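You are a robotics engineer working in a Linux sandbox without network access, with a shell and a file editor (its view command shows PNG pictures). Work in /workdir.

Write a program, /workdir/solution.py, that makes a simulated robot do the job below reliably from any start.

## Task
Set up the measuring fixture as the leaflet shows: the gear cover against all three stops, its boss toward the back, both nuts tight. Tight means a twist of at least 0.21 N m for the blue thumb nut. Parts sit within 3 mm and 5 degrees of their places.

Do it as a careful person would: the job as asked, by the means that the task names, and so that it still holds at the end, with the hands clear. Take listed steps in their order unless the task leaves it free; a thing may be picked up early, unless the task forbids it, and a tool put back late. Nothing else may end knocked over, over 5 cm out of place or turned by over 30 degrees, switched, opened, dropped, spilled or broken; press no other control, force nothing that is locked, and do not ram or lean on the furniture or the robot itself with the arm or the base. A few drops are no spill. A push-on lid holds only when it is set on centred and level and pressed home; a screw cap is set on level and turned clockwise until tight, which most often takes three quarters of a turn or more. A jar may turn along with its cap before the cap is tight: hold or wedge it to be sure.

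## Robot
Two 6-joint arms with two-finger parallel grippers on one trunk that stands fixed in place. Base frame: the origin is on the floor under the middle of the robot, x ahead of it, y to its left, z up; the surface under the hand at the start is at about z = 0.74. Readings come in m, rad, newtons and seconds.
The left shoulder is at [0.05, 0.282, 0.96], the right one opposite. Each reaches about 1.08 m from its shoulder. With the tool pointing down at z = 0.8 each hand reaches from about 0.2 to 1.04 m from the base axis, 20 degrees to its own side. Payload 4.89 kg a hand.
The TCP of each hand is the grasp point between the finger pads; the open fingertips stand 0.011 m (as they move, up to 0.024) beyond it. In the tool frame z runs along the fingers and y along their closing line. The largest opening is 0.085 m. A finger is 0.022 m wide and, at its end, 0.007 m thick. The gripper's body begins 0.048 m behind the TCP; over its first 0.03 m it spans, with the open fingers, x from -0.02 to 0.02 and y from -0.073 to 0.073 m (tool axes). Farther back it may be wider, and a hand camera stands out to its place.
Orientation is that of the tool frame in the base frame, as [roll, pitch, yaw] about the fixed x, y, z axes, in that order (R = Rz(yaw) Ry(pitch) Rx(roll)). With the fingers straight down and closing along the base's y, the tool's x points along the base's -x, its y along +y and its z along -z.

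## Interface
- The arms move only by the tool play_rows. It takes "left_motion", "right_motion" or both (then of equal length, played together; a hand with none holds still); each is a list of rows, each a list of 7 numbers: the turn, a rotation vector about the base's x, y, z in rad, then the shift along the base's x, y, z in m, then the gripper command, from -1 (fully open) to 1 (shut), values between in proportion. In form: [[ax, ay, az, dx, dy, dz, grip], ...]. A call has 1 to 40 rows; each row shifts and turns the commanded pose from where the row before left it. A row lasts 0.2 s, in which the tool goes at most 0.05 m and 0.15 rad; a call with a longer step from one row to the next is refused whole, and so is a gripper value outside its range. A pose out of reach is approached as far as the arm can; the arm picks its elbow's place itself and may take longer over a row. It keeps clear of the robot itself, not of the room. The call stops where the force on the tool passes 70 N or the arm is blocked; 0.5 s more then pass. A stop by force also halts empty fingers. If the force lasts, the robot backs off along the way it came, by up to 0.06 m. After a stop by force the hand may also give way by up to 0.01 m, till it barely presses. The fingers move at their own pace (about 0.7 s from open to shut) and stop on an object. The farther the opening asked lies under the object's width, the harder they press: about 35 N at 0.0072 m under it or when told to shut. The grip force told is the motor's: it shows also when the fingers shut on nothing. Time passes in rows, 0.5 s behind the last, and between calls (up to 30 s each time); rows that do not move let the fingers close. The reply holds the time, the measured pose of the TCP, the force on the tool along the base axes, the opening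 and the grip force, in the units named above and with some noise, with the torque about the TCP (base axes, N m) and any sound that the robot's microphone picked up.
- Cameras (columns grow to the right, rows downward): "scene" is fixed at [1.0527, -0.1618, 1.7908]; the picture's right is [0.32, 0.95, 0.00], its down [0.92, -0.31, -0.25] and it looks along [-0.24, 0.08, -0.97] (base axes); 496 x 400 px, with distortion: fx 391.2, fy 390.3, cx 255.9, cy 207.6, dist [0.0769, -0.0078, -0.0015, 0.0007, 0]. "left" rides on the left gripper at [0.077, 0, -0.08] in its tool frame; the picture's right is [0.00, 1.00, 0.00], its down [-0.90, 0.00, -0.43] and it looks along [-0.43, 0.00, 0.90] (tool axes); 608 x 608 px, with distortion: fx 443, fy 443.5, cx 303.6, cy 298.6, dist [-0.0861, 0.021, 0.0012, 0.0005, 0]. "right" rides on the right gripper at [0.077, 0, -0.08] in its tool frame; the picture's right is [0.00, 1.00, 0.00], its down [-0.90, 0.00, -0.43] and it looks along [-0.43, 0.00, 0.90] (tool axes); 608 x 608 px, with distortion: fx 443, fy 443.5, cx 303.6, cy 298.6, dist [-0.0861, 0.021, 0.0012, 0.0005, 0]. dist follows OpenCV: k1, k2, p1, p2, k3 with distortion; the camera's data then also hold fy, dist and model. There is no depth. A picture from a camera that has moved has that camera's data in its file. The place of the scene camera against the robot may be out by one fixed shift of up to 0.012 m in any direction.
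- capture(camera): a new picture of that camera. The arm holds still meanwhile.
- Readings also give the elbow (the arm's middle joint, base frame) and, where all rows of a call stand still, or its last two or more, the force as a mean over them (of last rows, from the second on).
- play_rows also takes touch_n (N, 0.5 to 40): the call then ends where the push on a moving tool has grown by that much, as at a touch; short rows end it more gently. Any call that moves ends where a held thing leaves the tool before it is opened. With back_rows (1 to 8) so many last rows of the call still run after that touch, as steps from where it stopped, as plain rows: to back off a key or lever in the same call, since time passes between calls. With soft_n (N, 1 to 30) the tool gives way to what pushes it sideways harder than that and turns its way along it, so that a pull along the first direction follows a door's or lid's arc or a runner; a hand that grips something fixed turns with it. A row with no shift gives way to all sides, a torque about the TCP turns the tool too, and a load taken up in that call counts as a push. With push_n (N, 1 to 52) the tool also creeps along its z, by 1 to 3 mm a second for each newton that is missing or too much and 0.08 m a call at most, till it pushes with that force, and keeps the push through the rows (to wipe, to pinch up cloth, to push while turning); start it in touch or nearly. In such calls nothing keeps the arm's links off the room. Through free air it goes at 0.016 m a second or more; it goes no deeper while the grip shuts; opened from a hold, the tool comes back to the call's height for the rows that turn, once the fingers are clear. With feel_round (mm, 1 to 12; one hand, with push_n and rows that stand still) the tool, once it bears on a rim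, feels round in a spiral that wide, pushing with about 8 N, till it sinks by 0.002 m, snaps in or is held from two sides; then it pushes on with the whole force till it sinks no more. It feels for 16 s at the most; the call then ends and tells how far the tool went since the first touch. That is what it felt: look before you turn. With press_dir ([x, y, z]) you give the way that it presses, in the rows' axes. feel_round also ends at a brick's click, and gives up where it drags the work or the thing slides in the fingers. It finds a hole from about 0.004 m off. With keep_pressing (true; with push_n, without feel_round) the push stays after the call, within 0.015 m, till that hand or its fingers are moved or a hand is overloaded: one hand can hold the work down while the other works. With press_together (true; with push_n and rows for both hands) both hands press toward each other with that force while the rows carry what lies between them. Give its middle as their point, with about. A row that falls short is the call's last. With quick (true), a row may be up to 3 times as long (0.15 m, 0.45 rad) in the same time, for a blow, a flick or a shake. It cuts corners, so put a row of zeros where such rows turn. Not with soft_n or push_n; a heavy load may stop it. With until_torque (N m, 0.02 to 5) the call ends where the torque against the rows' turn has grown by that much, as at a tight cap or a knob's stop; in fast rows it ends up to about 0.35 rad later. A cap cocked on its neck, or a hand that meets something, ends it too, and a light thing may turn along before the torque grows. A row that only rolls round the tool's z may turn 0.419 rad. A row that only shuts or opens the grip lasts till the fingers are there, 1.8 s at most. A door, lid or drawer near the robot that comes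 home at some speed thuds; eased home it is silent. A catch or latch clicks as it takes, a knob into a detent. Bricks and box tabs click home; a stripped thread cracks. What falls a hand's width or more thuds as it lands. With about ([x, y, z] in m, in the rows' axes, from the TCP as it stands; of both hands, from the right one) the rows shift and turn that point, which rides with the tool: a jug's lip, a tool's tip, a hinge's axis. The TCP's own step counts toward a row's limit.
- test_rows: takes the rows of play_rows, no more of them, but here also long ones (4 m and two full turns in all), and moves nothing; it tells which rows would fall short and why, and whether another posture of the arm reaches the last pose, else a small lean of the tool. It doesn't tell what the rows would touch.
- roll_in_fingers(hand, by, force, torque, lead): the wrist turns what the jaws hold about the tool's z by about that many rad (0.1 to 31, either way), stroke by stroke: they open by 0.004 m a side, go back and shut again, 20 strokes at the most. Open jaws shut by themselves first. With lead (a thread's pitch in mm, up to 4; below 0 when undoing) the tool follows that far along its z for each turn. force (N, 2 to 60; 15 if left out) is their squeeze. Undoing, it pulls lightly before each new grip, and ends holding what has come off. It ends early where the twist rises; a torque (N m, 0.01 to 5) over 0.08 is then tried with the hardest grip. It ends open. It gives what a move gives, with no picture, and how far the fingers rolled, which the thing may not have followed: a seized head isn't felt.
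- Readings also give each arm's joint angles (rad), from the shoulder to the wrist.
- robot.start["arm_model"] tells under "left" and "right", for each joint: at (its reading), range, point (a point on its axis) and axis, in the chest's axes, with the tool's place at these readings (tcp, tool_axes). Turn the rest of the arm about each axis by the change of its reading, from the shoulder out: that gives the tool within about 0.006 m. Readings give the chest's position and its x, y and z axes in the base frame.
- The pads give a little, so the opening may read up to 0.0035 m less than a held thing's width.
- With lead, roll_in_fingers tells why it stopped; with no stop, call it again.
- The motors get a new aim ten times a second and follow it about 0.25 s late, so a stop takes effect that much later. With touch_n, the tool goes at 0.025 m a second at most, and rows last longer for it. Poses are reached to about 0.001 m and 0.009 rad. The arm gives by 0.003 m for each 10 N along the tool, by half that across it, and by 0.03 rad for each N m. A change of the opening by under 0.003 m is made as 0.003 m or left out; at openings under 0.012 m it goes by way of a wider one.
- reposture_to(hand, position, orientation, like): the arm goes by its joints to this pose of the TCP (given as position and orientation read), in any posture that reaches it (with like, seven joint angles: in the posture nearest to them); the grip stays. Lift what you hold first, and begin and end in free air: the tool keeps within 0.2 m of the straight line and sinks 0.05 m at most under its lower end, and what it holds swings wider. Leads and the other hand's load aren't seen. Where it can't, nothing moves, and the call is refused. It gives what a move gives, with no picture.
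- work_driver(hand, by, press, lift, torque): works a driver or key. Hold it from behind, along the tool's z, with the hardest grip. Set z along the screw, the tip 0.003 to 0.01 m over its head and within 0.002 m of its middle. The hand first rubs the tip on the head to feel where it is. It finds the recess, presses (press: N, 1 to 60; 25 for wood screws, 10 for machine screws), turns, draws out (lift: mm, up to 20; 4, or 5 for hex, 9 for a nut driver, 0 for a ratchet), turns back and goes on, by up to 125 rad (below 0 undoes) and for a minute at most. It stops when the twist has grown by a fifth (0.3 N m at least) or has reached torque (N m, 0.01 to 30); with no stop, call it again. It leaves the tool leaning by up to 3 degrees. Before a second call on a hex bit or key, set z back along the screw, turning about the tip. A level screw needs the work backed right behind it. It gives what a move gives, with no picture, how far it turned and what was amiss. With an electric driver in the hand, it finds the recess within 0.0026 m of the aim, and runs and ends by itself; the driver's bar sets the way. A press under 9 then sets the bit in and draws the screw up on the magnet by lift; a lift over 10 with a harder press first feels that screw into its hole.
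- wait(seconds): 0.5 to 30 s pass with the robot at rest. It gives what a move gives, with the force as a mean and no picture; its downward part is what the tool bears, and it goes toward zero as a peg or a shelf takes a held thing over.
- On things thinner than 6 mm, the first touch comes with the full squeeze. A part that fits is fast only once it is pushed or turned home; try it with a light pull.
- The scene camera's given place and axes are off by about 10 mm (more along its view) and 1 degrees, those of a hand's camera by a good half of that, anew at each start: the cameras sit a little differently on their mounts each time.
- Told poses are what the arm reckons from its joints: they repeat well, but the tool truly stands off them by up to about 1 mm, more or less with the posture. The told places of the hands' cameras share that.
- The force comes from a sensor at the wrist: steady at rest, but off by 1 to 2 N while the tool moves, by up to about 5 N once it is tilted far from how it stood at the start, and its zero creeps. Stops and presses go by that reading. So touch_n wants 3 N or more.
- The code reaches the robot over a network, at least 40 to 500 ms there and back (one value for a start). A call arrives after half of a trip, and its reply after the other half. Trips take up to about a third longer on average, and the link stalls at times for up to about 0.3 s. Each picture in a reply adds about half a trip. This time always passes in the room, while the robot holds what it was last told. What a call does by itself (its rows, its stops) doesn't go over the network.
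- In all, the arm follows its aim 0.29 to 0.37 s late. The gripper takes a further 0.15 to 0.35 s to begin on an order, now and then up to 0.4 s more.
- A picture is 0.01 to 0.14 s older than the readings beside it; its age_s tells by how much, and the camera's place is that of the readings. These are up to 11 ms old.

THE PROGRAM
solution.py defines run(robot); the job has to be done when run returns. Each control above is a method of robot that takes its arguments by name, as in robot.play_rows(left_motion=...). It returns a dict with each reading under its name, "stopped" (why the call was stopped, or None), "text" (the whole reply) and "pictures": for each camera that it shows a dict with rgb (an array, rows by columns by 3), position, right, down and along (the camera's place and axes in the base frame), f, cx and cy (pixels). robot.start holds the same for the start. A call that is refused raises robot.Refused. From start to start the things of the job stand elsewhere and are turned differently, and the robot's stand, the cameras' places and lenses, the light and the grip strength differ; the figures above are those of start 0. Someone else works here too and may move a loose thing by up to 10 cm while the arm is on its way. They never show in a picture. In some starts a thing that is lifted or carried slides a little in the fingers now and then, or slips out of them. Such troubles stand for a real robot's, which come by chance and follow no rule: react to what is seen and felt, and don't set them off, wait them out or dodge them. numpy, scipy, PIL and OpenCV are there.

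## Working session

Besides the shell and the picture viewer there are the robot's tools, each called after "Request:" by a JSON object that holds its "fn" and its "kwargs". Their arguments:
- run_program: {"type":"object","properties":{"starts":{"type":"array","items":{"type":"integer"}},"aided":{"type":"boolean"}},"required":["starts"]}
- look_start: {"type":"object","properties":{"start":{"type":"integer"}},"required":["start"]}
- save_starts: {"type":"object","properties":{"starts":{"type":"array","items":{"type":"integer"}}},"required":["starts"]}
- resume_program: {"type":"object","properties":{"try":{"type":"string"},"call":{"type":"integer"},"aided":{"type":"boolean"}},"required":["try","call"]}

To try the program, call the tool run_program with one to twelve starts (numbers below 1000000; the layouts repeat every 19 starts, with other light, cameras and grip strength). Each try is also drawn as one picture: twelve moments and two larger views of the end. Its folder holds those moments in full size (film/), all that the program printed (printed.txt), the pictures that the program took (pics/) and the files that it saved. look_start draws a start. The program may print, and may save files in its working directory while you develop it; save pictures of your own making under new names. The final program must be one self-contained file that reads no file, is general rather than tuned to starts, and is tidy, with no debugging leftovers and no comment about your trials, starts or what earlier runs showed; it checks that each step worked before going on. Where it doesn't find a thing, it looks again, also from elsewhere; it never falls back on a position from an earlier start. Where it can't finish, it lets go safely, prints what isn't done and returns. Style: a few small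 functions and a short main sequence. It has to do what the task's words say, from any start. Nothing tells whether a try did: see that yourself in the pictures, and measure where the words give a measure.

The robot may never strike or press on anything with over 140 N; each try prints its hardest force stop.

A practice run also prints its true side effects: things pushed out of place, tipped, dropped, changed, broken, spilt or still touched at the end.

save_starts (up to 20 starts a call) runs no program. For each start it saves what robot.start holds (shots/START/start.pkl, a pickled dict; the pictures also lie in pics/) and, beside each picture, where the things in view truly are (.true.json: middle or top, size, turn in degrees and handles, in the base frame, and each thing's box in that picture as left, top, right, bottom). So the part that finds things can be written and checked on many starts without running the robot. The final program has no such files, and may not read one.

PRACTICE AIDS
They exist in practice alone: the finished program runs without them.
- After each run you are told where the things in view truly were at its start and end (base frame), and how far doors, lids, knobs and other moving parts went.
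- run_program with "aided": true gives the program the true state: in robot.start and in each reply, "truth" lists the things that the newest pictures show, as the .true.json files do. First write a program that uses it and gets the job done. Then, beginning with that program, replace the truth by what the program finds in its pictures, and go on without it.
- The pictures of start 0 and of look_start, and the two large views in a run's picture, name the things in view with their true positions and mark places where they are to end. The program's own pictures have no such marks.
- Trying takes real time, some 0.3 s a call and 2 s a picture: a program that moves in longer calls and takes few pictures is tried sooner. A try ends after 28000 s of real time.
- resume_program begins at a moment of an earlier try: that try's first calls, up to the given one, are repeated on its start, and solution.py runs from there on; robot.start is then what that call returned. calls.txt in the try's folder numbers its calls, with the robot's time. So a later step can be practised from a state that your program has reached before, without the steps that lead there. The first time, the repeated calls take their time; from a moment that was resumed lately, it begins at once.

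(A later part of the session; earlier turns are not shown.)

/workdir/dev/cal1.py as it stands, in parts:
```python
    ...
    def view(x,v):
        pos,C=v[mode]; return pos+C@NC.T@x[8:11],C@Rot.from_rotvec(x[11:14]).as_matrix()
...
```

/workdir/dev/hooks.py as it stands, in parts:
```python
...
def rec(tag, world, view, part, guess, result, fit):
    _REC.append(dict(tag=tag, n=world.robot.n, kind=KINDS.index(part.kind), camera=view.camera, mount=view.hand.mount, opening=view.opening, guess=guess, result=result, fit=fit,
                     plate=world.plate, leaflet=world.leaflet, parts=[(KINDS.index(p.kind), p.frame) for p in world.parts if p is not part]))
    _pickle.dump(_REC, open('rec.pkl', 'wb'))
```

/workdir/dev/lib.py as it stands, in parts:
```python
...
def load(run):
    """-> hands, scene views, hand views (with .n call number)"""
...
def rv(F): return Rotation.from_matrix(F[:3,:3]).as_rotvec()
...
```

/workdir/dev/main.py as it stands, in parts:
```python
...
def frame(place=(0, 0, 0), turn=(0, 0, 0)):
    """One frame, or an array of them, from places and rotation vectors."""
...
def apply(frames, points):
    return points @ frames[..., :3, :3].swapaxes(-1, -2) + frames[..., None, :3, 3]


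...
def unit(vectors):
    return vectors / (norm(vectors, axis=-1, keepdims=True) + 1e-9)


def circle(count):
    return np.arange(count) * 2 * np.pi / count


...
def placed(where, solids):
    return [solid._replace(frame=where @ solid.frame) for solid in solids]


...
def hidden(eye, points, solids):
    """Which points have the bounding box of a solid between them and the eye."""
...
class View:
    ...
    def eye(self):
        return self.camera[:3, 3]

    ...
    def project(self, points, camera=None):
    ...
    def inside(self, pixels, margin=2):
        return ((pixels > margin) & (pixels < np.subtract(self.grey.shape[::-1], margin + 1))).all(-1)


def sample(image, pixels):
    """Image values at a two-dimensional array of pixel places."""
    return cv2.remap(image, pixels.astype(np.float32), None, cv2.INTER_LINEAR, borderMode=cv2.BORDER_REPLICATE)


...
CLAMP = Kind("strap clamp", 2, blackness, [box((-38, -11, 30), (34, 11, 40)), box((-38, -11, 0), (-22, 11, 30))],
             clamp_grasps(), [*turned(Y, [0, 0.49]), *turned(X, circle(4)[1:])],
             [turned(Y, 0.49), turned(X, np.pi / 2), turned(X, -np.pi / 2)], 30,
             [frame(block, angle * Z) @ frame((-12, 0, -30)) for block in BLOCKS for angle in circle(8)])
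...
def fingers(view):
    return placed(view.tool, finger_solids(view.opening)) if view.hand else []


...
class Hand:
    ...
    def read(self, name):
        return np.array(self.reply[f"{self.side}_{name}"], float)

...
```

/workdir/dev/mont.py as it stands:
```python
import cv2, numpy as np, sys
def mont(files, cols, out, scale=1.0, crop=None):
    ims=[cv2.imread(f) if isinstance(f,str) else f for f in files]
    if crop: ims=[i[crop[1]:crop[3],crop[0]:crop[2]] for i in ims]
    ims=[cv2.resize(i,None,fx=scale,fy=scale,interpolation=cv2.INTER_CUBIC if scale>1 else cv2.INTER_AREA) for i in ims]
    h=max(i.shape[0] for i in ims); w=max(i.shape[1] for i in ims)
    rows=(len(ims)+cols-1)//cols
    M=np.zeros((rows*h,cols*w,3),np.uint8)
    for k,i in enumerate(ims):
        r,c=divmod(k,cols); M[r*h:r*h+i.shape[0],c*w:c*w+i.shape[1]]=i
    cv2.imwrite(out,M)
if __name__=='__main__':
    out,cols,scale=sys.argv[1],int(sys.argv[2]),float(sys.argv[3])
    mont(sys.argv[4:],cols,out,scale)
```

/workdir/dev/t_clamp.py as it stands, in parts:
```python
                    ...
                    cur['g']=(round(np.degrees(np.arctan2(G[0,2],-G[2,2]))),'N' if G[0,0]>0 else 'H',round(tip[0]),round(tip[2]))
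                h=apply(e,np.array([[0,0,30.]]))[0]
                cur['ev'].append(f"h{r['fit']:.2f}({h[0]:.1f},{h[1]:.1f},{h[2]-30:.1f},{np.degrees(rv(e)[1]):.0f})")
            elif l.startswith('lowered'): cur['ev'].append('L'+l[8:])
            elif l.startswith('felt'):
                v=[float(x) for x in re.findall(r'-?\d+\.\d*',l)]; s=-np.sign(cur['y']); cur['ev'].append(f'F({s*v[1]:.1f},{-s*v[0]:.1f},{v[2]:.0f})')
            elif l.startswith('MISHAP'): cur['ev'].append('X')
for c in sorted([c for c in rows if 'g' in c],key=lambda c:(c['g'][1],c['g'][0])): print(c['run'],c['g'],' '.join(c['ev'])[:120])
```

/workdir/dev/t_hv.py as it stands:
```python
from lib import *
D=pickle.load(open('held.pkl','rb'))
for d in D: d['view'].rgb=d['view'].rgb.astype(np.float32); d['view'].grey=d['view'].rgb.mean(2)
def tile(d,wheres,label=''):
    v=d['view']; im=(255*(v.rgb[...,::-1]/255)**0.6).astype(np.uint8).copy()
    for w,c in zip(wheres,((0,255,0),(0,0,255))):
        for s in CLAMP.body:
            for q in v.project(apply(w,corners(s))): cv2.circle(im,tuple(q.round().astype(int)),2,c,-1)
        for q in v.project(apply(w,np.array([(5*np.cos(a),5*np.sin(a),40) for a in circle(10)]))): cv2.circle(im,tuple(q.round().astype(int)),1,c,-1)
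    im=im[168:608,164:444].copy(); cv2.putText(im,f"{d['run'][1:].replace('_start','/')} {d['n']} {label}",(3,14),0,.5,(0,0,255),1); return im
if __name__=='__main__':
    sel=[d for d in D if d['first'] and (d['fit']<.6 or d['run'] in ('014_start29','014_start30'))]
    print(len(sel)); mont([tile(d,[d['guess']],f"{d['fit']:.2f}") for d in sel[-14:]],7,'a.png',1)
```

View /workdir/dev/a.png

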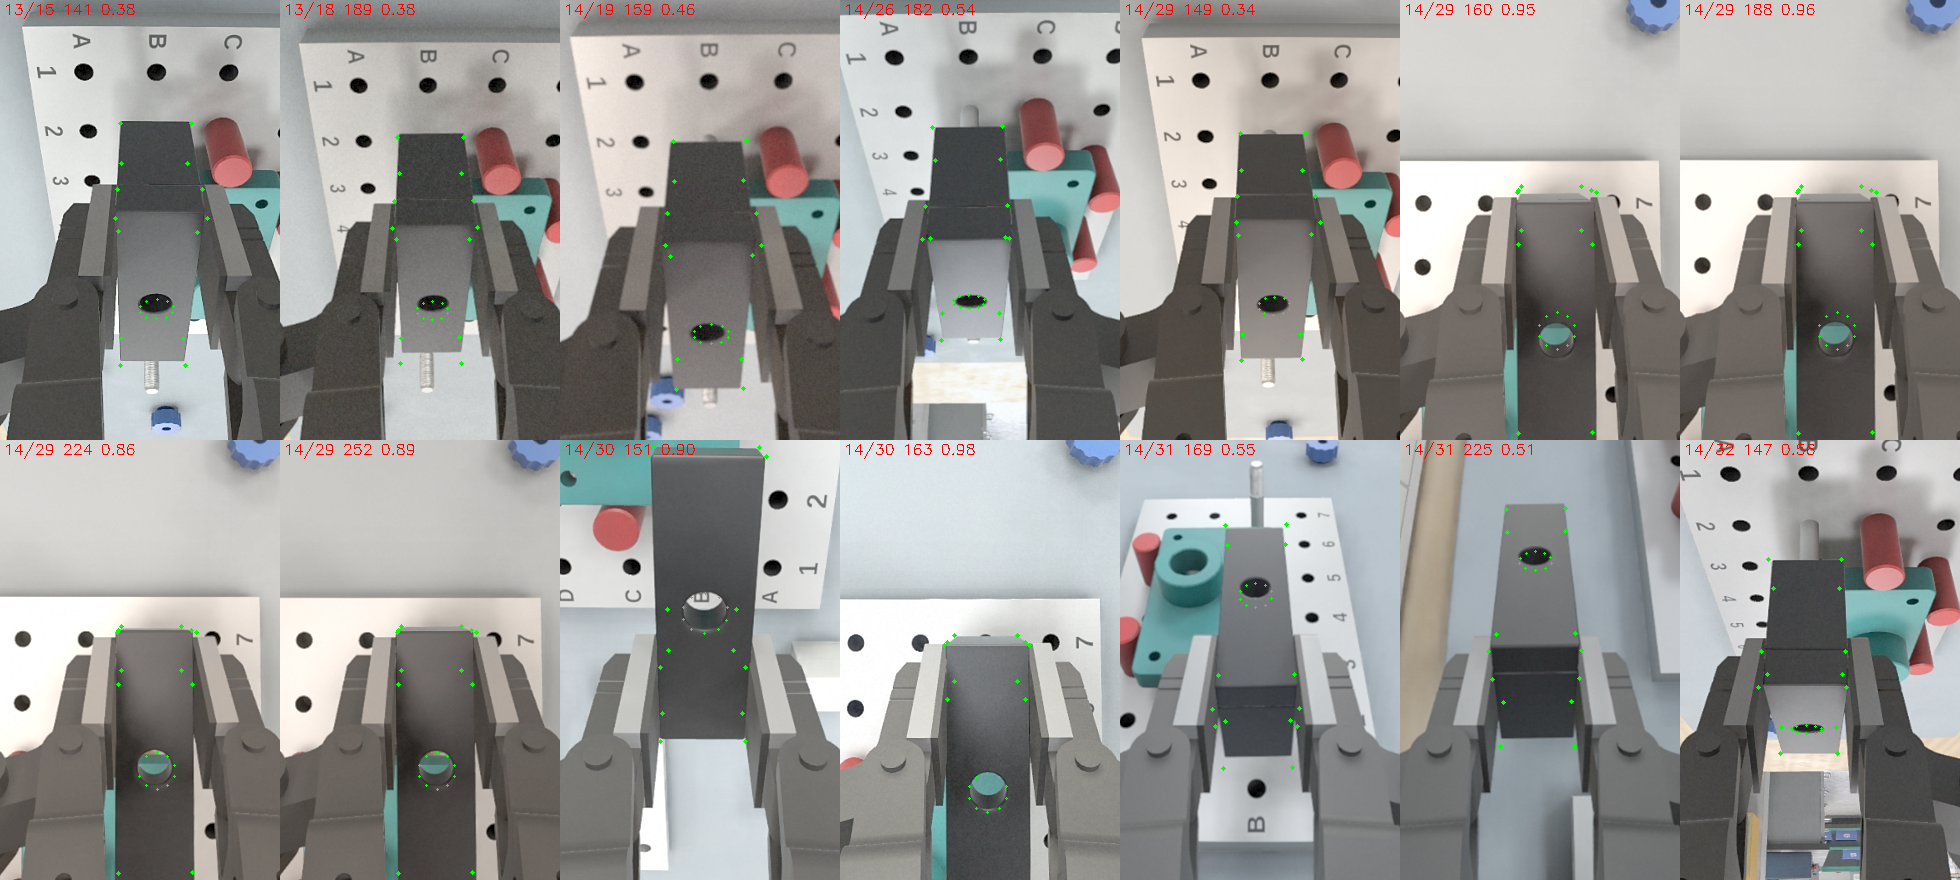

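```bash
cd /workdir/dev; cat > t_cr.py <<'E'
from t_hv import *
def clamp_creases():
    profile = np.array([(-38, 0, 0), (-22, 0, 0), (-22, 0, 30), (34, 0, 30), (34, 0, 40), (-38, 0, 40)])
    lines = [(p - 11 * Y, p + 11 * Y) for p in profile]
    lines += [(p + y * Y, q + y * Y) for p, q in zip(profile, np.roll(profile, 1, 0)) for y in (-11, 11)]
    chains = [np.linspace(a, b, int(norm(b - a) / 1.5)) for a, b in lines]
    chains += [np.array([(5 * np.cos(a), 5 * np.sin(a), z) for a in circle(48)]) for z in (30, 40)]
    return np.concatenate([np.stack([chain[:-1], chain[1:]], 1) for chain in chains])
CREASES=clamp_creases()
def fit_creases(view, guess, PR=0.25):
    pads = view.tool @ frame(15 * Z)
    ranges = np.arange(-7, 8), [0], np.arange(-5, 13), np.arange(-15, 16)
    best, unit_step = np.zeros(4), np.array([1, 1, 1, 0.025])
    def slid(x):
        return pads @ frame(x[..., :3], 0.025 * x[..., 3:] * Y) @ inv(pads) @ guess
    for blur, step in ((2.5, 1), (1.5, 0.5), (1, 0.2), (0.8, 0.1)):
        trials = best + step * np.stack(np.meshgrid(*ranges), -1).reshape(-1, 4)
        ends = apply(slid(best), CREASES)
        shown = ~hidden(view.eye, ends.mean(1), placed(slid(best), CLAMP.body) + fingers(view)) & view.inside(view.project(ends[:, 0]))
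        normals = unit(np.diff(view.project(ends[shown]), axis=1)[:, 0]) @ [[0, -1], [1, 0]]
        smooth = cv2.GaussianBlur(np.log(view.grey + 20), None, blur)
        slopes = sample(np.dstack(np.gradient(smooth)[::-1]), view.project(apply(slid(trials), CREASES[shown].mean(1))))
        evidence = np.sqrt(np.abs((slopes * normals).sum(2) * blur).clip(0,0.3))
        score = evidence.sum(1) - PR * norm(trials * (1, 2, 1, 1), axis=1)
        best, ranges = trials[score.argmax()], [np.arange(-3, 4)] * 4
    return slid(best), best, (evidence[score.argmax()]>0.15).mean()
if __name__=='__main__':
    t=time.time(); tiles=[]
    for d in D:
        d['new'],x,fit=fit_creases(d['view'],d['guess']); d['x']=x; d['nf']=fit
        e=inv(d['result'])@d['new']; d['diff']=apply(e,np.array([[0,0,30.]]))[0]-30*Z; d['turn']=np.degrees(rv(e)[1])
    print((time.time()-t)/len(D))
    F=[d for d in D if d['first']]
    print('median diff',np.median([d['diff'] for d in F],0),'mad',np.median(np.abs([d['diff'] for d in F]),0),'fit',np.percentile([d['nf'] for d in D],[0,5,25,50]))
    sel=[d for d in D if norm(d['diff'][:2])>1.3 or abs(d['turn'])>3]
    for d in sel: print(d['run'],d['n'],d['first'],f"{d['fit']:.2f} {d['nf']:.2f}",d['x'],d['diff'],round(d['turn'],1))
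    k=int(sys.argv[1]) if len(sys.argv)>1 else 0
    mont([tile(d,[d['new'],d['result']],f"{d['nf']:.2f}") for d in sel[k:k+14]],7,'a.png',1)
E
python3 t_cr.py
```

```text
0.16809766910694263
median diff [-0.01  0.02 -0.58] mad [0.63 0.07 0.74] fit [0.59 0.77 0.93 0.95]
012_start2 202 True 0.84 0.89 [-2.4 -0.4 -2.8  0.1] [-0.86 -0.25  2.02] -3.5
012_start2 214 True 0.68 0.89 [-1.5  0.5  1.6  0.2] [ 1.46  0.05 -0.91] -0.4
012_start7 216 True 0.74 0.95 [-0.7  1.   2.3  0.1] [ 1.56 -0.04 -1.71] -0.2
012_start9 173 True 0.62 0.94 [-0.5  0.1  1.5 -0.3] [ 1.32  0.12 -0.53] -0.2
012_start12 170 True 0.92 0.93 [ -1.8   0.1   7.7 -13.6] [-2.79  0.27  4.11] -9.4
012_start12 172 False 0.89 0.94 [ 2.1  0.   0.1 -6.4] [-2.73  0.01  3.99] -9.2
012_start12 184 True 0.42 0.93 [-1.7  0.1  5.4  5.2] [ 4.24 -0.07 -6.12] 7.6
012_start13 138 True 0.40 0.96 [-1.2 -0.7  1.9 -0.9] [ 1.45 -0.   -0.8 ] -1.3
012_start13 150 True 0.89 0.97 [-0.5 -0.7  3.2  0.2] [-4.49 -0.22  7.38] -12.9
012_start14 183 True 0.63 0.85 [-2.8  0.8  3.6 -1.2] [-4.2   0.17 -2.33] 1.6
013_start2 206 True 0.82 0.95 [-3.  -0.2 -2.2  1.3] [ 1.48 -0.05 -1.08] 1.5
013_start3 192 True 0.67 0.97 [-2.2 -0.5  2.6 -2. ] [-2.24  1.52 -0.17] 0.2
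013_start3 203 True 0.66 1.00 [-4.7  0.5  6.9  6.5] [-0.81  3.1   1.05] 0.0
013_start3 205 False 0.69 0.96 [-2.6  0.6  2.9 -0.1] [-0.82  3.86  0.06] 0.0
013_start3 211 False 0.73 0.96 [-2.9  1.1  2.4  0.3] [-1.16  3.41  0.15] -0.3
013_start4 164 True 0.90 0.88 [0.3 0.1 7.4 5.4] [-3.56 -0.01  2.79] -5.5
013_start4 180 True 0.91 0.99 [-2.8  0.2  6.8  5. ] [-0.81  0.19  2.  ] -3.3
013_start5 185 True 0.32 0.94 [-0.9 -0.3  3.2  1.1] [ 2.55 -0.27 -3.06] 1.7
013_start5 197 True 0.62 0.96 [-0.7 -0.3  1.8 -0.4] [ 1.65  0.01 -0.56] -0.3
013_start6 161 True 0.63 0.99 [-3.2 -0.5  9.   7.2] [ 7.21  0.06 -9.16] 10.6
013_start12 155 True 0.66 0.99 [-0.7  0.   6.4 -1.8] [ 5.7   0.1  -3.44] 2.6
013_start12 206 True 0.72 0.97 [-1.3  0.6  2.   0.3] [ 1.45  0.06 -1.5 ] -0.2
013_start15 141 True 0.38 0.97 [-0.3 -0.3  2.9 -0.6] [ 1.49 -0.21 -2.25] -0.8
013_start15 163 True 0.75 1.00 [-1.8 -0.6  2.7  0.4] [-0.78 -3.21 -0.2 ] -0.2
013_start18 189 True 0.38 0.92 [-1.1  0.4  3.4  1.4] [ 2.74  0.06 -3.68] 2.1
014_start21 179 True 0.82 0.98 [-3.6 -0.5 -2.1 -0.1] [ 1.29 -0.26 -0.11] -0.2
014_start21 191 True 0.69 0.91 [-0.2  0.3  2.   0. ] [ 1.42  0.22 -1.08] -0.8
014_start26 182 True 0.54 0.95 [-0.8  0.6  1.   0.3] [-1.84  0.44  4.44] -13.4
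014_start26 184 False 0.48 0.76 [ 2.8  0.3  0.8 -9.5] [-2.25  0.37  4.56] -13.6
014_start26 190 False 0.41 0.75 [  3.7   0.4   0.8 -14.1] [-4.53  0.51  6.55] -20.2
014_start28 160 True 0.82 0.98 [-0.4 -0.2  2.6 -0.6] [ 2.14  0.1  -0.91] -0.8
014_start28 172 True 0.76 0.95 [-1.4 -0.7  2.1  0. ] [ 1.42  0.01 -1.53] -0.4
014_start29 149 True 0.34 0.93 [-1.2 -0.3  2.6 -0.7] [ 1.56  0.05 -1.93] -1.0
014_start29 160 True 0.95 0.95 [-2.7 -0.1 -1.   0. ] [-3.07  0.02  0.08] -0.3
014_start29 166 False 0.38 0.63 [ 5.7  0.6  3.7 -3.5] [-1.29  0.69 -1.67] 9.4
014_start29 194 False 0.53 0.59 [ 2.2  0.3  4.4 -1.4] [-3.4   0.29 -8.72] 12.7
014_start29 230 False 0.55 0.63 [ 0.9  0.6  5.4 -0.4] [-3.91  0.25 -9.17] 17.4
014_start30 163 True 0.98 0.96 [-0.7  0.2  0.9 -0.4] [-2.8   0.09 -0.79] 0.6
014_start30 169 False 0.90 0.80 [ 5.7  0.   1.3 -2.7] [-2.31  0.06 -5.09] 13.8
014_start30 171 False 0.98 0.97 [0.  0.1 0.1 2.6] [-0.37  0.1  -1.74] 3.7
014_start32 147 True 0.56 0.97 [-0.8  0.6  1.7 -0.5] [-6.48  0.91 16.07] -19.0
014_start32 149 False 0.73 0.91 [-5.9 -0.3  3.6  1.4] [  4.89  -0.66 -12.61] 13.8
014_start32 151 False 0.59 0.92 [ 3.4  0.4 -3.2 -5.3] [-3.99  0.38  4.71] -7.7
014_start32 157 False 0.46 0.73 [  4.4   0.2  -2.2 -16.7] [-7.55  0.12  8.34] -15.7
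014_start32 159 False 0.42 0.78 [ 8.   0.3 -4.7 -9.4] [-8.83  0.32  8.55] -13.6
```

View /workdir/dev/a.png

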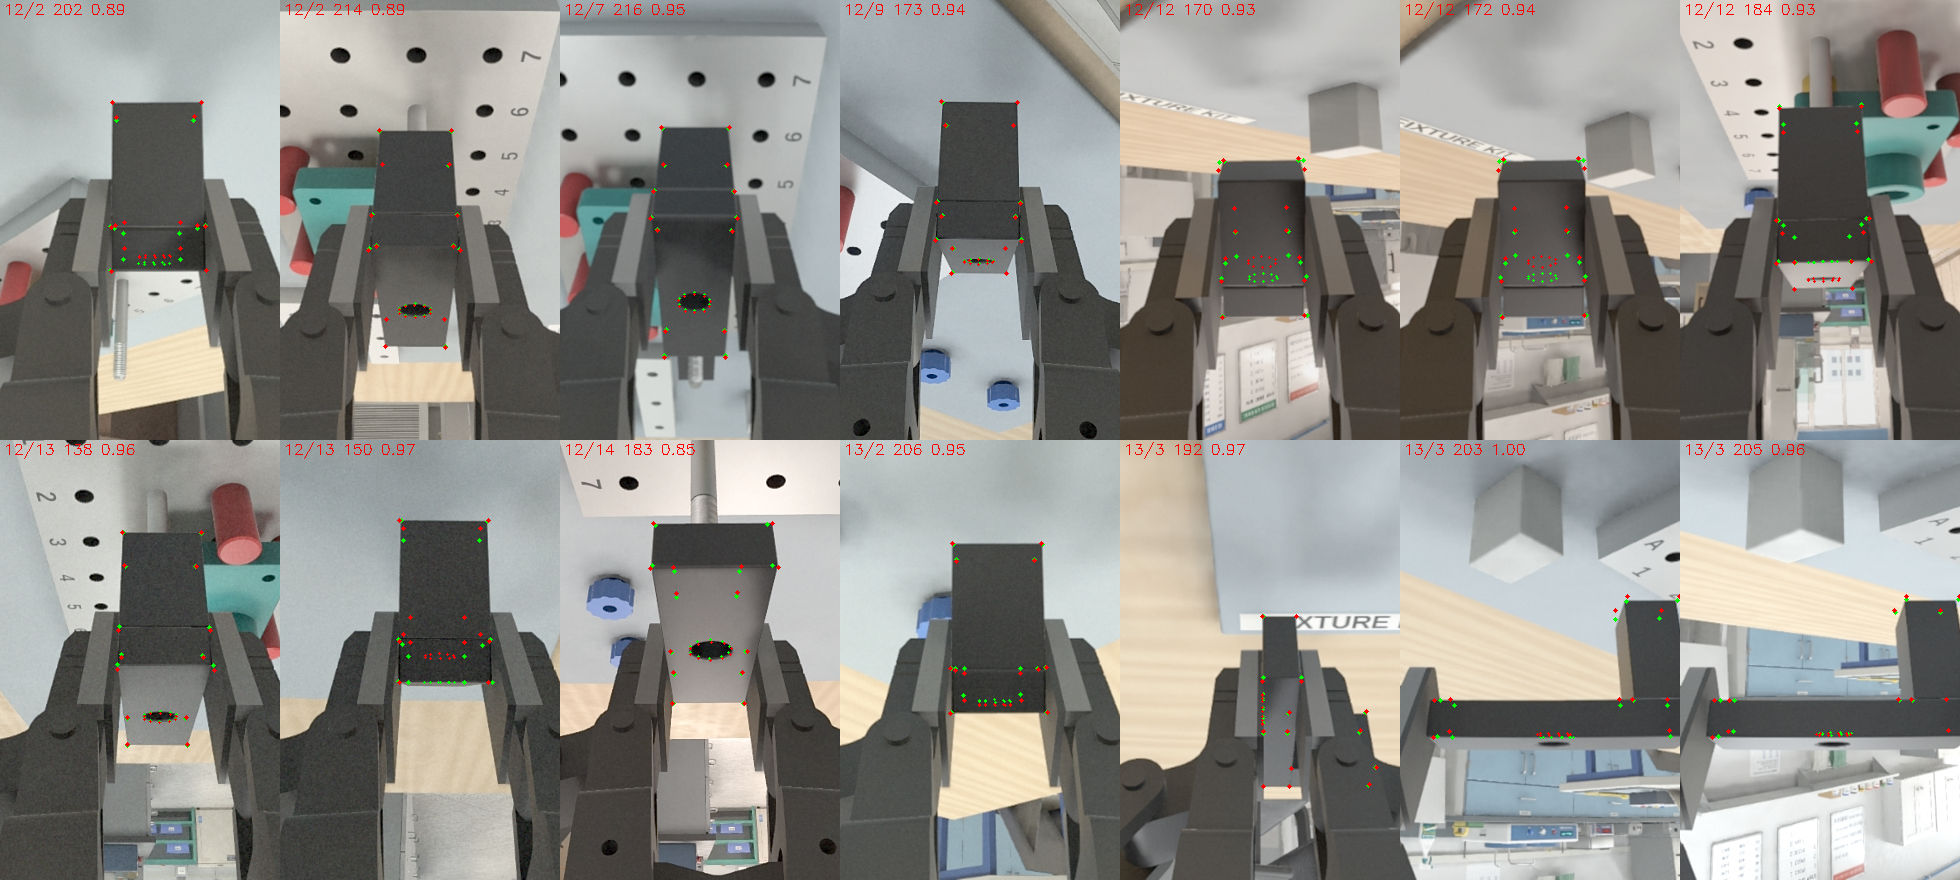

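```bash
cd /workdir/dev; cat > t_cr.py <<'E'
from t_hv import *
def clamp_creases(b=0.25,R=5.1):
    profile = np.array([(-38+b, 0, b), (-22-b, 0, b), (-22-b, 0, 30+b), (34-b, 0, 30+b), (34-b, 0, 40-b), (-38+b, 0, 40-b)])
    side=(11-b)*Y
    lines = [(p - side, p + side) for p in profile]
    lines += [(p + s, q + s) for p, q in zip(profile, np.roll(profile, 1, 0)) for s in (-side, side)]
    chains = [np.linspace(a, b, int(norm(b - a))) for a, b in lines]
    chains += [np.array([(R * np.cos(a), R * np.sin(a), z) for a in circle(32)]) for z in (30, 40)]
    return np.concatenate([np.stack([chain[:-1], chain[1:]], 1) for chain in chains])
CREASES=clamp_creases()
def crease_scores(view, trials, blur):
    where = trials[len(trials) // 2]
    points = apply(where, CREASES.mean(1))
    shown = view.inside(view.project(points)) & ~hidden(view.eye, points, placed(where, CLAMP.body) + fingers(view))
    pixels = view.project(apply(where, CREASES[shown]))
    normals = unit(pixels[:, 1] - pixels[:, 0]) @ [[0, -1], [1, 0]]
    crowding = np.exp(-norm(pixels[:, :1] - pixels[:, 0], axis=2) ** 2 / 12).sum(1)
    gradient = blur * np.dstack(np.gradient(cv2.GaussianBlur(np.log(view.grey + 20), None, blur))[::-1])
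    slopes = sample(gradient, view.project(apply(trials, CREASES[shown].mean(1))))
    return (np.sqrt(np.abs((slopes * normals).sum(2)).clip(0, CL)) - BASE) @ (1 / crowding)
PR,CL,BASE=0.6,0.15,0.14
def fit_creases(view, guess):
    pads = view.tool @ frame(15 * Z)
    def slid(x):
        return pads @ frame(x[..., :3], 0.025 * x[..., 3:] * Y) @ inv(pads) @ guess
    def best(trials, blur):
        scores = crease_scores(view, slid(trials), blur) - PR * np.log1p(norm(trials * (1, 1, 1, 1), axis=1)) * 2
        return scores.max(), trials[scores.argmax()]
    def lattice(*ranges):
        return np.stack(np.meshgrid(*ranges), -1).reshape(-1, 4)
    _, x = max((best(lattice(range(-8, 9), [0], range(-5, 12), [turn]), 2) for turn in range(-20, 21)), key=lambda p: p[0])
    for blur, step in ((1.5, 0.5), (1, 0.25), (1, 0.1)):
        score, x = best(x + step * lattice(*[range(-3, 4)] * 4), blur)
    return slid(x), x, score
def sight(d):
    r=apply(inv(d['guess']),d['view'].eye[None])[0]-40*Z
    return np.degrees(np.arccos(r[2]/norm(r)))
if __name__=='__main__':
    t=time.time(); tiles=[]
    import multiprocessing as mp
    def job(i): return fit_creases(D[i]['view'],D[i]['guess'])
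    for d,i in zip(D,range(999)):
        d['new'],x,fit=job(i); d['x']=x; d['nf']=fit
        e=inv(d['result'])@d['new']; d['diff']=apply(e,np.array([[0,0,30.]]))[0]-30*Z; d['turn']=np.degrees(rv(e)[1])
    print((time.time()-t)/len(D))
    F=[d for d in D if d['first']]
    print('median x',np.median([d['x'] for d in F],0),'median diff',np.median([d['diff'] for d in F],0),'mad',np.median(np.abs([d['diff'] for d in F]),0),'fit',np.percentile([d['nf'] for d in D],[0,5,25,50]))
    sel=[d for d in D if (norm(d['diff'][:2])>1.3 or abs(d['turn'])>3) and sight(d)<70]
    for d in sel: print(d['run'],d['n'],d['first'],f"{sight(d):.0f} {d['fit']:.2f} {d['nf']:.2f}",d['x'],d['diff'],round(d['turn'],1))
    k=int(sys.argv[1]) if len(sys.argv)>1 else 0
    mont([tile(d,[d['new'],d['result']],f"{d['nf']:.0f}") for d in sel[k:k+14]],7,'a.png',1)
E
python3 t_cr.py
```

```text
0.4022484885321723
median x [ 0.3   0.1   0.15 -0.05] median diff [-0.13  0.05  0.21] mad [0.36 0.07 0.56] fit [ 5.92  8.82 13.69 18.2 ]
012_start10 174 True 21 0.95 11.81 [-0.5  -0.25 -0.75  0.  ] [-1.49 -0.08  1.58] 0.4
012_start12 206 True 5 0.92 23.85 [ 3.7   0.6   1.05 10.45] [-0.46 -2.1   1.56] 0.1
013_start1 201 True 60 0.79 17.69 [-0.45  0.25  1.05  2.5 ] [-2.04  0.07  1.84] 1.8
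013_start11 167 True 22 0.80 13.44 [0.15 0.5  0.1  0.2 ] [-1.37  0.01  0.64] 0.4
013_start12 155 True 41 0.66 18.70 [ 0.6   0.    4.55 -2.1 ] [ 4.37  0.1  -1.78] 3.0
014_start20 206 True 58 0.80 17.04 [-0.3   0.35  1.55 -0.35] [-2.12  0.05  2.46] 1.3
014_start26 182 True 67 0.54 16.20 [0.   0.65 0.   0.  ] [-3.08  0.48  5.01] -13.8
014_start27 166 False 40 0.87 27.02 [-0.35  0.1  -1.1   1.55] [1.38 0.01 1.85] -1.0
014_start27 189 True 16 0.92 16.23 [2.15 1.25 1.35 3.45] [ 0.66 -0.02  4.17] -7.4
014_start29 160 True 20 0.95 12.87 [-1.35 -0.25 -2.25  0.9 ] [-3.71 -0.12  1.28] 1.0
014_start29 166 False 23 0.38 8.96 [  5.55  -0.3    2.15 -20.8 ] [ 0.97 -0.19 12.51] -15.4
014_start29 188 True 20 0.96 12.47 [-1.6  -0.25 -1.65  0.4 ] [-1.18  0.13  1.82] 4.7
014_start29 194 False 17 0.53 7.70 [  8.3   -0.05  -1.3  -16.55] [-0.12 -0.04  9.94] -9.0
014_start29 224 True 20 0.86 13.85 [ 0.35 -0.75  0.8   0.15] [-1.57 -0.03 -0.09] 0.4
014_start29 230 False 20 0.55 5.92 [  5.8    0.1   -4.45 -19.2 ] [ 2.98 -0.2  12.72] -9.6
014_start29 252 True 20 0.89 14.56 [ 0.35 -0.25  0.4   0.2 ] [-2.07 -0.14  0.62] 0.4
014_start29 258 False 20 0.43 5.96 [  7.15  -0.4   -4.9  -19.7 ] [ 0.39 -0.15 24.98] -26.9
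014_start30 163 True 23 0.98 12.42 [0.35 0.15 0.   0.45] [-3.32  0.04  0.01] 1.9
014_start31 225 True 56 0.51 23.09 [ 1.2  -0.1   0.9   0.65] [-1.37  0.08  0.89] -0.0
```

View /workdir/dev/a.png

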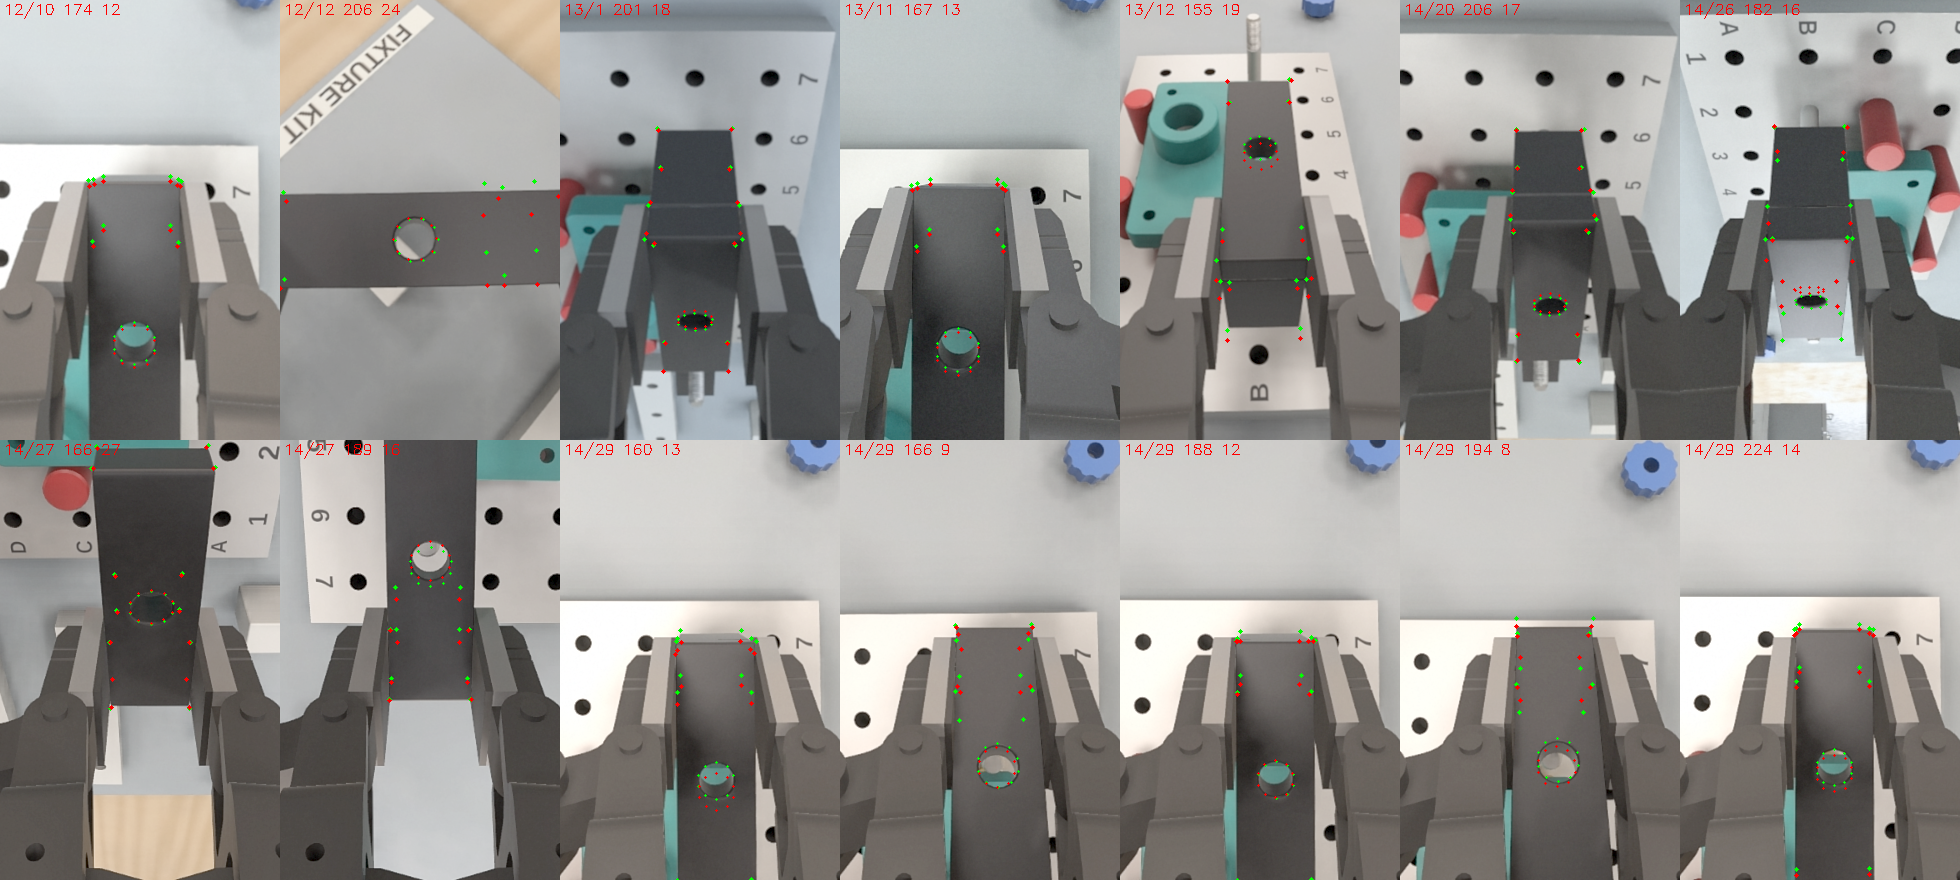

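```bash
cd /workdir/dev; python3 - <<'E'
s=open('t_cr.py').read()
s=s.replace('''    points = apply(where, CREASES.mean(1))
    shown = view.inside(view.project(points)) & ~hidden(view.eye, points, placed(where, CLAMP.body) + fingers(view))
''','''    points, eye = CREASES.mean(1), apply(inv(where), view.eye[None])[0]
    in_hole = np.maximum(*[norm(p[:, :2], axis=1) for p in (points, points + (eye - points) * 10 / abs(eye[2] - 30))]) < 5.2
    shown = ((in_hole | ~hidden(eye, points, CLAMP.body)) & ~hidden(eye, points, placed(inv(where), fingers(view)))
             & view.inside(view.project(apply(where, points))))
''')
s=s.replace("    k=int(sys.argv[1])","""    pickle.dump({(d['run'],d['n']):(d['diff'],sight(d),d['x']) for d in D},open('newfit.pkl','wb'))
    k=int(sys.argv[1])""")
open('t_cr.py','w').write(s)
s=open('t_clamp.py').read()
s=s.replace("""                h=apply(e,""","""                cur['key']=(os.path.basename(d),last)
                h=apply(e,""")
s=s.replace("""cur['ev'].append('L'+l[8:])""","""cur['ev'].append('L'+l[8:]); cur.setdefault('first',(cur['key'],float(l[8:])))""")
s=s.replace("""cur['ev'].append(f'F(""","""cur.setdefault('F',(s*v[1],-s*v[0])); cur['ev'].append(f'F(""")
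s=s[:s.index('for c in sorted')]+'''
N=pickle.load(open('newfit.pkl','rb')); ok=[]
for c in rows:
    if 'first' in c and c['first'][0] in N:
        diff,si,x=N[c['first'][0]]
        if c['first'][1]>5: print(c['run'],c['g'],f"sight {si:.0f} L{c['first'][1]:.0f} felt",-np.array(c.get('F',(0,0))),'new',diff[:2])
        else: ok.append((si,*diff[:2]))
ok=np.array(ok)
for a,b in ((0,30),(30,50),(50,65),(65,180)):
    m=(ok[:,0]>=a)&(ok[:,0]<b); print('went in, sight',a,b,ok[m,1].round(1))
'''
open('t_clamp2.py','w').write(s)
E
python3 t_cr.py | cut -c1-130; python3 t_clamp2.py 012 013 014
```

```text
0.4102405406810619
median x [ 0.25  0.1   0.2  -0.05] median diff [-0.11  0.05  0.21] mad [0.41 0.08 0.51] fit [ 6.74 10.35 14.07 18.27]
012_start10 174 True 21 0.95 13.07 [-0.45 -0.25 -0.7   0.25] [-1.59 -0.08  1.41] 0.8
012_start12 206 True 5 0.92 24.10 [ 3.7   0.65  1.05 10.45] [-0.51 -2.1   1.56] 0.1
013_start1 201 True 60 0.79 17.69 [-0.45  0.25  1.05  2.5 ] [-2.04  0.07  1.84] 1.8
013_start11 167 True 22 0.80 14.80 [0.15 0.4  0.   0.2 ] [-1.32 -0.09  0.73] 0.4
013_start12 155 True 41 0.66 18.81 [ 0.6   0.    4.55 -2.1 ] [ 4.37  0.1  -1.78] 3.0
014_start20 206 True 58 0.80 17.04 [-0.3   0.35  1.55 -0.35] [-2.12  0.05  2.46] 1.3
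014_start26 182 True 67 0.54 16.20 [0.   0.65 0.   0.  ] [-3.08  0.48  5.01] -13.8
014_start27 166 False 40 0.87 27.24 [-0.35  0.1  -1.1   1.55] [1.38 0.01 1.85] -1.0
014_start27 189 True 16 0.92 17.92 [2.15 1.25 1.35 3.45] [ 0.66 -0.02  4.17] -7.4
014_start29 160 True 20 0.95 14.03 [-1.35 -0.25 -2.25  0.9 ] [-3.71 -0.12  1.28] 1.0
014_start29 166 False 23 0.38 11.59 [  5.55  -0.3    1.45 -22.05] [ 1.32 -0.19 13.96] -17.2
014_start29 168 False 6 0.76 9.91 [  3.65  -0.35  -4.9  -13.  ] [ 0.74 -0.31  3.06] -4.2
014_start29 188 True 20 0.96 13.70 [-1.5  -0.25 -1.65  0.8 ] [-1.32  0.13  1.63] 5.2
014_start29 194 False 17 0.53 7.71 [  8.3   -0.05  -1.3  -16.55] [-0.12 -0.04  9.94] -9.0
014_start29 224 True 20 0.86 14.77 [ 0.3  -0.75  0.8  -0.2 ] [-1.5  -0.03  0.1 ] -0.1
014_start29 230 False 20 0.55 13.11 [  3.45   0.2    0.45 -22.55] [ 0.81 -0.11  9.86] -14.4
014_start29 252 True 20 0.89 15.61 [ 0.35 -0.25  0.4   0.2 ] [-2.07 -0.14  0.62] 0.4
014_start29 258 False 20 0.43 12.21 [  5.05  -0.3   -0.05 -22.3 ] [-0.91 -0.06 21.38] -30.6
014_start30 163 True 23 0.98 13.63 [0.25 0.15 0.1  0.15] [-3.25  0.04  0.05] 1.4
014_start31 197 True 6 0.91 21.98 [3.1  0.25 1.95 9.8 ] [-0.41 -2.    0.23] -0.1
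014_start31 225 True 56 0.51 23.09 [ 1.2  -0.1   0.9   0.65] [-1.37  0.08  0.89] -0.0
012/9 (10, 'N', -23, 24) sight 18 L10 felt [-0.91  0.57] new [ 0.44 -0.1 ]
012/9 (10, 'H', -23, 24) sight 59 L10 felt [-0.52 -0.05] new [-0.11  0.05]
012/10 (-30, 'H', -30, 25) sight 21 L27 felt [-2.22  0.38] new [-1.59 -0.08]
012/13 (30, 'H', -20, 25) sight 74 L29 felt [ 0.76 -0.58] new [-0.32  0.05]
012/14 (-30, 'N', -29, 25) sight 66 L10 felt [ 0.5  -0.92] new [ 0.21 -0.12]
013/1 (30, 'N', -20, 25) sight 3 L9 felt [ 0.43 -0.9 ] new [ 0.33 -0.  ]
013/1 (10, 'H', -23, 24) sight 60 L8 felt [-1.17 -0.19] new [-2.04  0.07]
013/4 (0, 'H', -25, 24) sight 51 L10 felt [-0.31 -0.76] new [-0.32  0.09]
013/5 (20, 'H', -22, 25) sight 65 L12 felt [ 0.93 -0.62] new [ 0.31 -0.12]
013/6 (-10, 'N', -27, 24) sight 41 L29 felt [-0.42 -0.72] new [0.15 0.01]
013/12 (70, 'N', -17, 30) sight 41 L32 felt [ 3.88 -1.23] new [4.37 0.1 ]
013/18 (-10, 'N', -27, 24) sight 44 L9 felt [-0.02  1.37] new [1.03 0.04]
014/19 (-10, 'N', -27, 24) sight 45 L9 felt [0.34 0.06] new [0.75 0.21]
014/20 (10, 'H', -23, 24) sight 58 L7 felt [-2.09  0.19] new [-2.12  0.05]
014/21 (30, 'N', -3, 36) sight 4 L10 felt [-0.31 -0.35] new [-0.12  0.08]
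014/26 (20, 'H', -22, 25) sight 79 L24 felt [-5.22 -0.02] new [-3.99  0.4 ]
014/27 (-10, 'N', -27, 24) sight 39 L29 felt [-0.24  0.9 ] new [0.58 0.05]
014/27 (10, 'N', -23, 24) sight 16 L8 felt [-0.53  1.51] new [ 0.66 -0.02]
014/29 (-30, 'H', -29, 25) sight 20 L28 felt [-3.18 -0.73] new [-3.71 -0.12]
014/29 (-30, 'H', -30, 25) sight 20 L28 felt [-2.71 -0.91] new [-1.32  0.13]
014/29 (-30, 'H', -29, 25) sight 20 L29 felt [-1.75  0.01] new [-1.5  -0.03]
014/29 (-30, 'H', -29, 25) sight 20 L29 felt [-2.24 -0.03] new [-2.07 -0.14]
014/30 (-30, 'H', -29, 25) sight 23 L30 felt [-0.09  0.13] new [-3.25  0.04]
014/31 (10, 'N', -23, 24) sight 23 L9 felt [-0.26 -0.6 ] new [0.79 0.09]
014/32 (30, 'H', -21, 25) sight 80 L24 felt [-3.41 -0.77] new [-5.02  0.23]
went in, sight 0 30 [-0.1 -0.2  0.3  0.4  0.1 -1.3  0.1  0.2 -0.   0.2  0.4  0. ]
went in, sight 30 50 [-0.4 -0.8  0.4  0.3  0.5  0.7 -0.3  0.3  0.2  0.2 -0.8]
went in, sight 50 65 [-0.4  0.2 -0.7 -0.6 -0.9 -0.  -0.3  0.  -0.1  0.8  0.8 -0.5  0.2 -0.2 -0.4]
went in, sight 65 180 [-0.7  0.1 -0.1  0.7 -0.3 -0.2]
```

```bash
cd /workdir/dev
python3 - <<'E'
from lib import *
def drifts(run):
    log={n:rep for n,name,kw,rep in pickle.load(open(f'/workdir/runs/{run}/log.pkl','rb')) if name=='capture'}
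    out=[]
    for r in pickle.load(open(f'/workdir/runs/{run}/rec.pkl','rb')):
        P=log[r['n']]['picture']; told=frame(np.multiply(P['position'],1000),Rotation.from_matrix(np.array([P['right'],P['down'],P['along']]).T).as_rotvec())@r['mount']
        d=(told@inv(r['camera'])@r['plate']-r['plate'])[:3,3]
        if norm(d)>1e-3: out.append((r['n'],d))
    return out
for k in (19,20,21,26,27,28,29,30,31,33,36):
    d=np.array([norm(x[:2]) for _,x in drifts(f'014_start{k}')]); print(k,len(d),np.percentile(d,[50,90,100]))
print(' '.join(f'{n}:({d[0]:.1f},{d[1]:.1f})' for n,d in drifts('014_start32') if 290<n<640))
E
grep -n "^PLAN gear" -A16 ../runs/014_start32/trace.txt | awk -F'[#]' '$2+0>325 && $2+0<345' | cut -c1-200
```

```text
19 50 [ 6.88 20.04 20.04]
20 58 [ 1.2  24.95 24.95]
21 54 [ 1.54 19.41 19.41]
26 63 [ 1.39 19.77 19.77]
27 51 [ 2.65 19.84 19.84]
28 52 [ 2.06 21.3  21.3 ]
29 51 [ 5.78 25.76 25.76]
30 52 [ 1.11 17.43 17.44]
31 58 [ 1.29 24.64 24.64]
33 51 [ 2.03 15.31 15.31]
36 53 [ 0.97 21.91 21.91]
297:(1.2,0.0) 566:(-3.5,2.4)
479-#328 t=666.4 r 1  p [ 560.3 -530.5 1119.5] F [-0.6, -1.4, 0.0] [0.21, -0.1, 0.0] w 46.0  
480-#329 t=670.8 l 18  p [ 560.9  531.4 1119.2] F [-0.7, -0.4, 0.0] [0.06, -0.1, 0.0] w 85.3  
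481-#330 t=676.2 r 19  p [701.6 206.6 833. ] F [-0.6, -1.5, 0.2] [0.19, -0.08, 0.01] w 46.0  
482-#331 capture right
484-#332 t=680.2 r 11 {'touch_n': 6} p [699.5 209.9 788.5] F [0.2, -1.5, 0.9] [0.18, 0.03, 0.05] w 46.0  
485-#333 t=682.4 r 1  p [699.4 209.9 788.8] F [-0.5, -1.9, 1.4] [0.25, 0.1, 0.07] w 32.0  
486-#334 t=685.4 r 11  p [764.2  11.3 882.9] F [-0.1, -1.4, -1.8] [0.21, 0.01, 0.04] w 32.0  
487-#335 capture right
489-#336 t=689.7 r 19 {'touch_n': 6} p [764.5  10.9 835.2] F [0.0, -1.2, -1.1] [0.18, 0.04, 0.03] w 32.0 stopped in row 18 (right hand): the force on the tool changed by as much as was asked; the comm
491-#337 t=690.7 r 1  p [764.8   9.5 882.6] F [0.4, -1.7, -1.7] [0.24, 0.1, 0.05] w 32.0  
492-#338 t=691.8 r 2  p [764.3   9.  883.5] F [-0.1, -1.7, -2.0] [0.26, 0.01, 0.05] w 32.0  
493-#339 capture right
```

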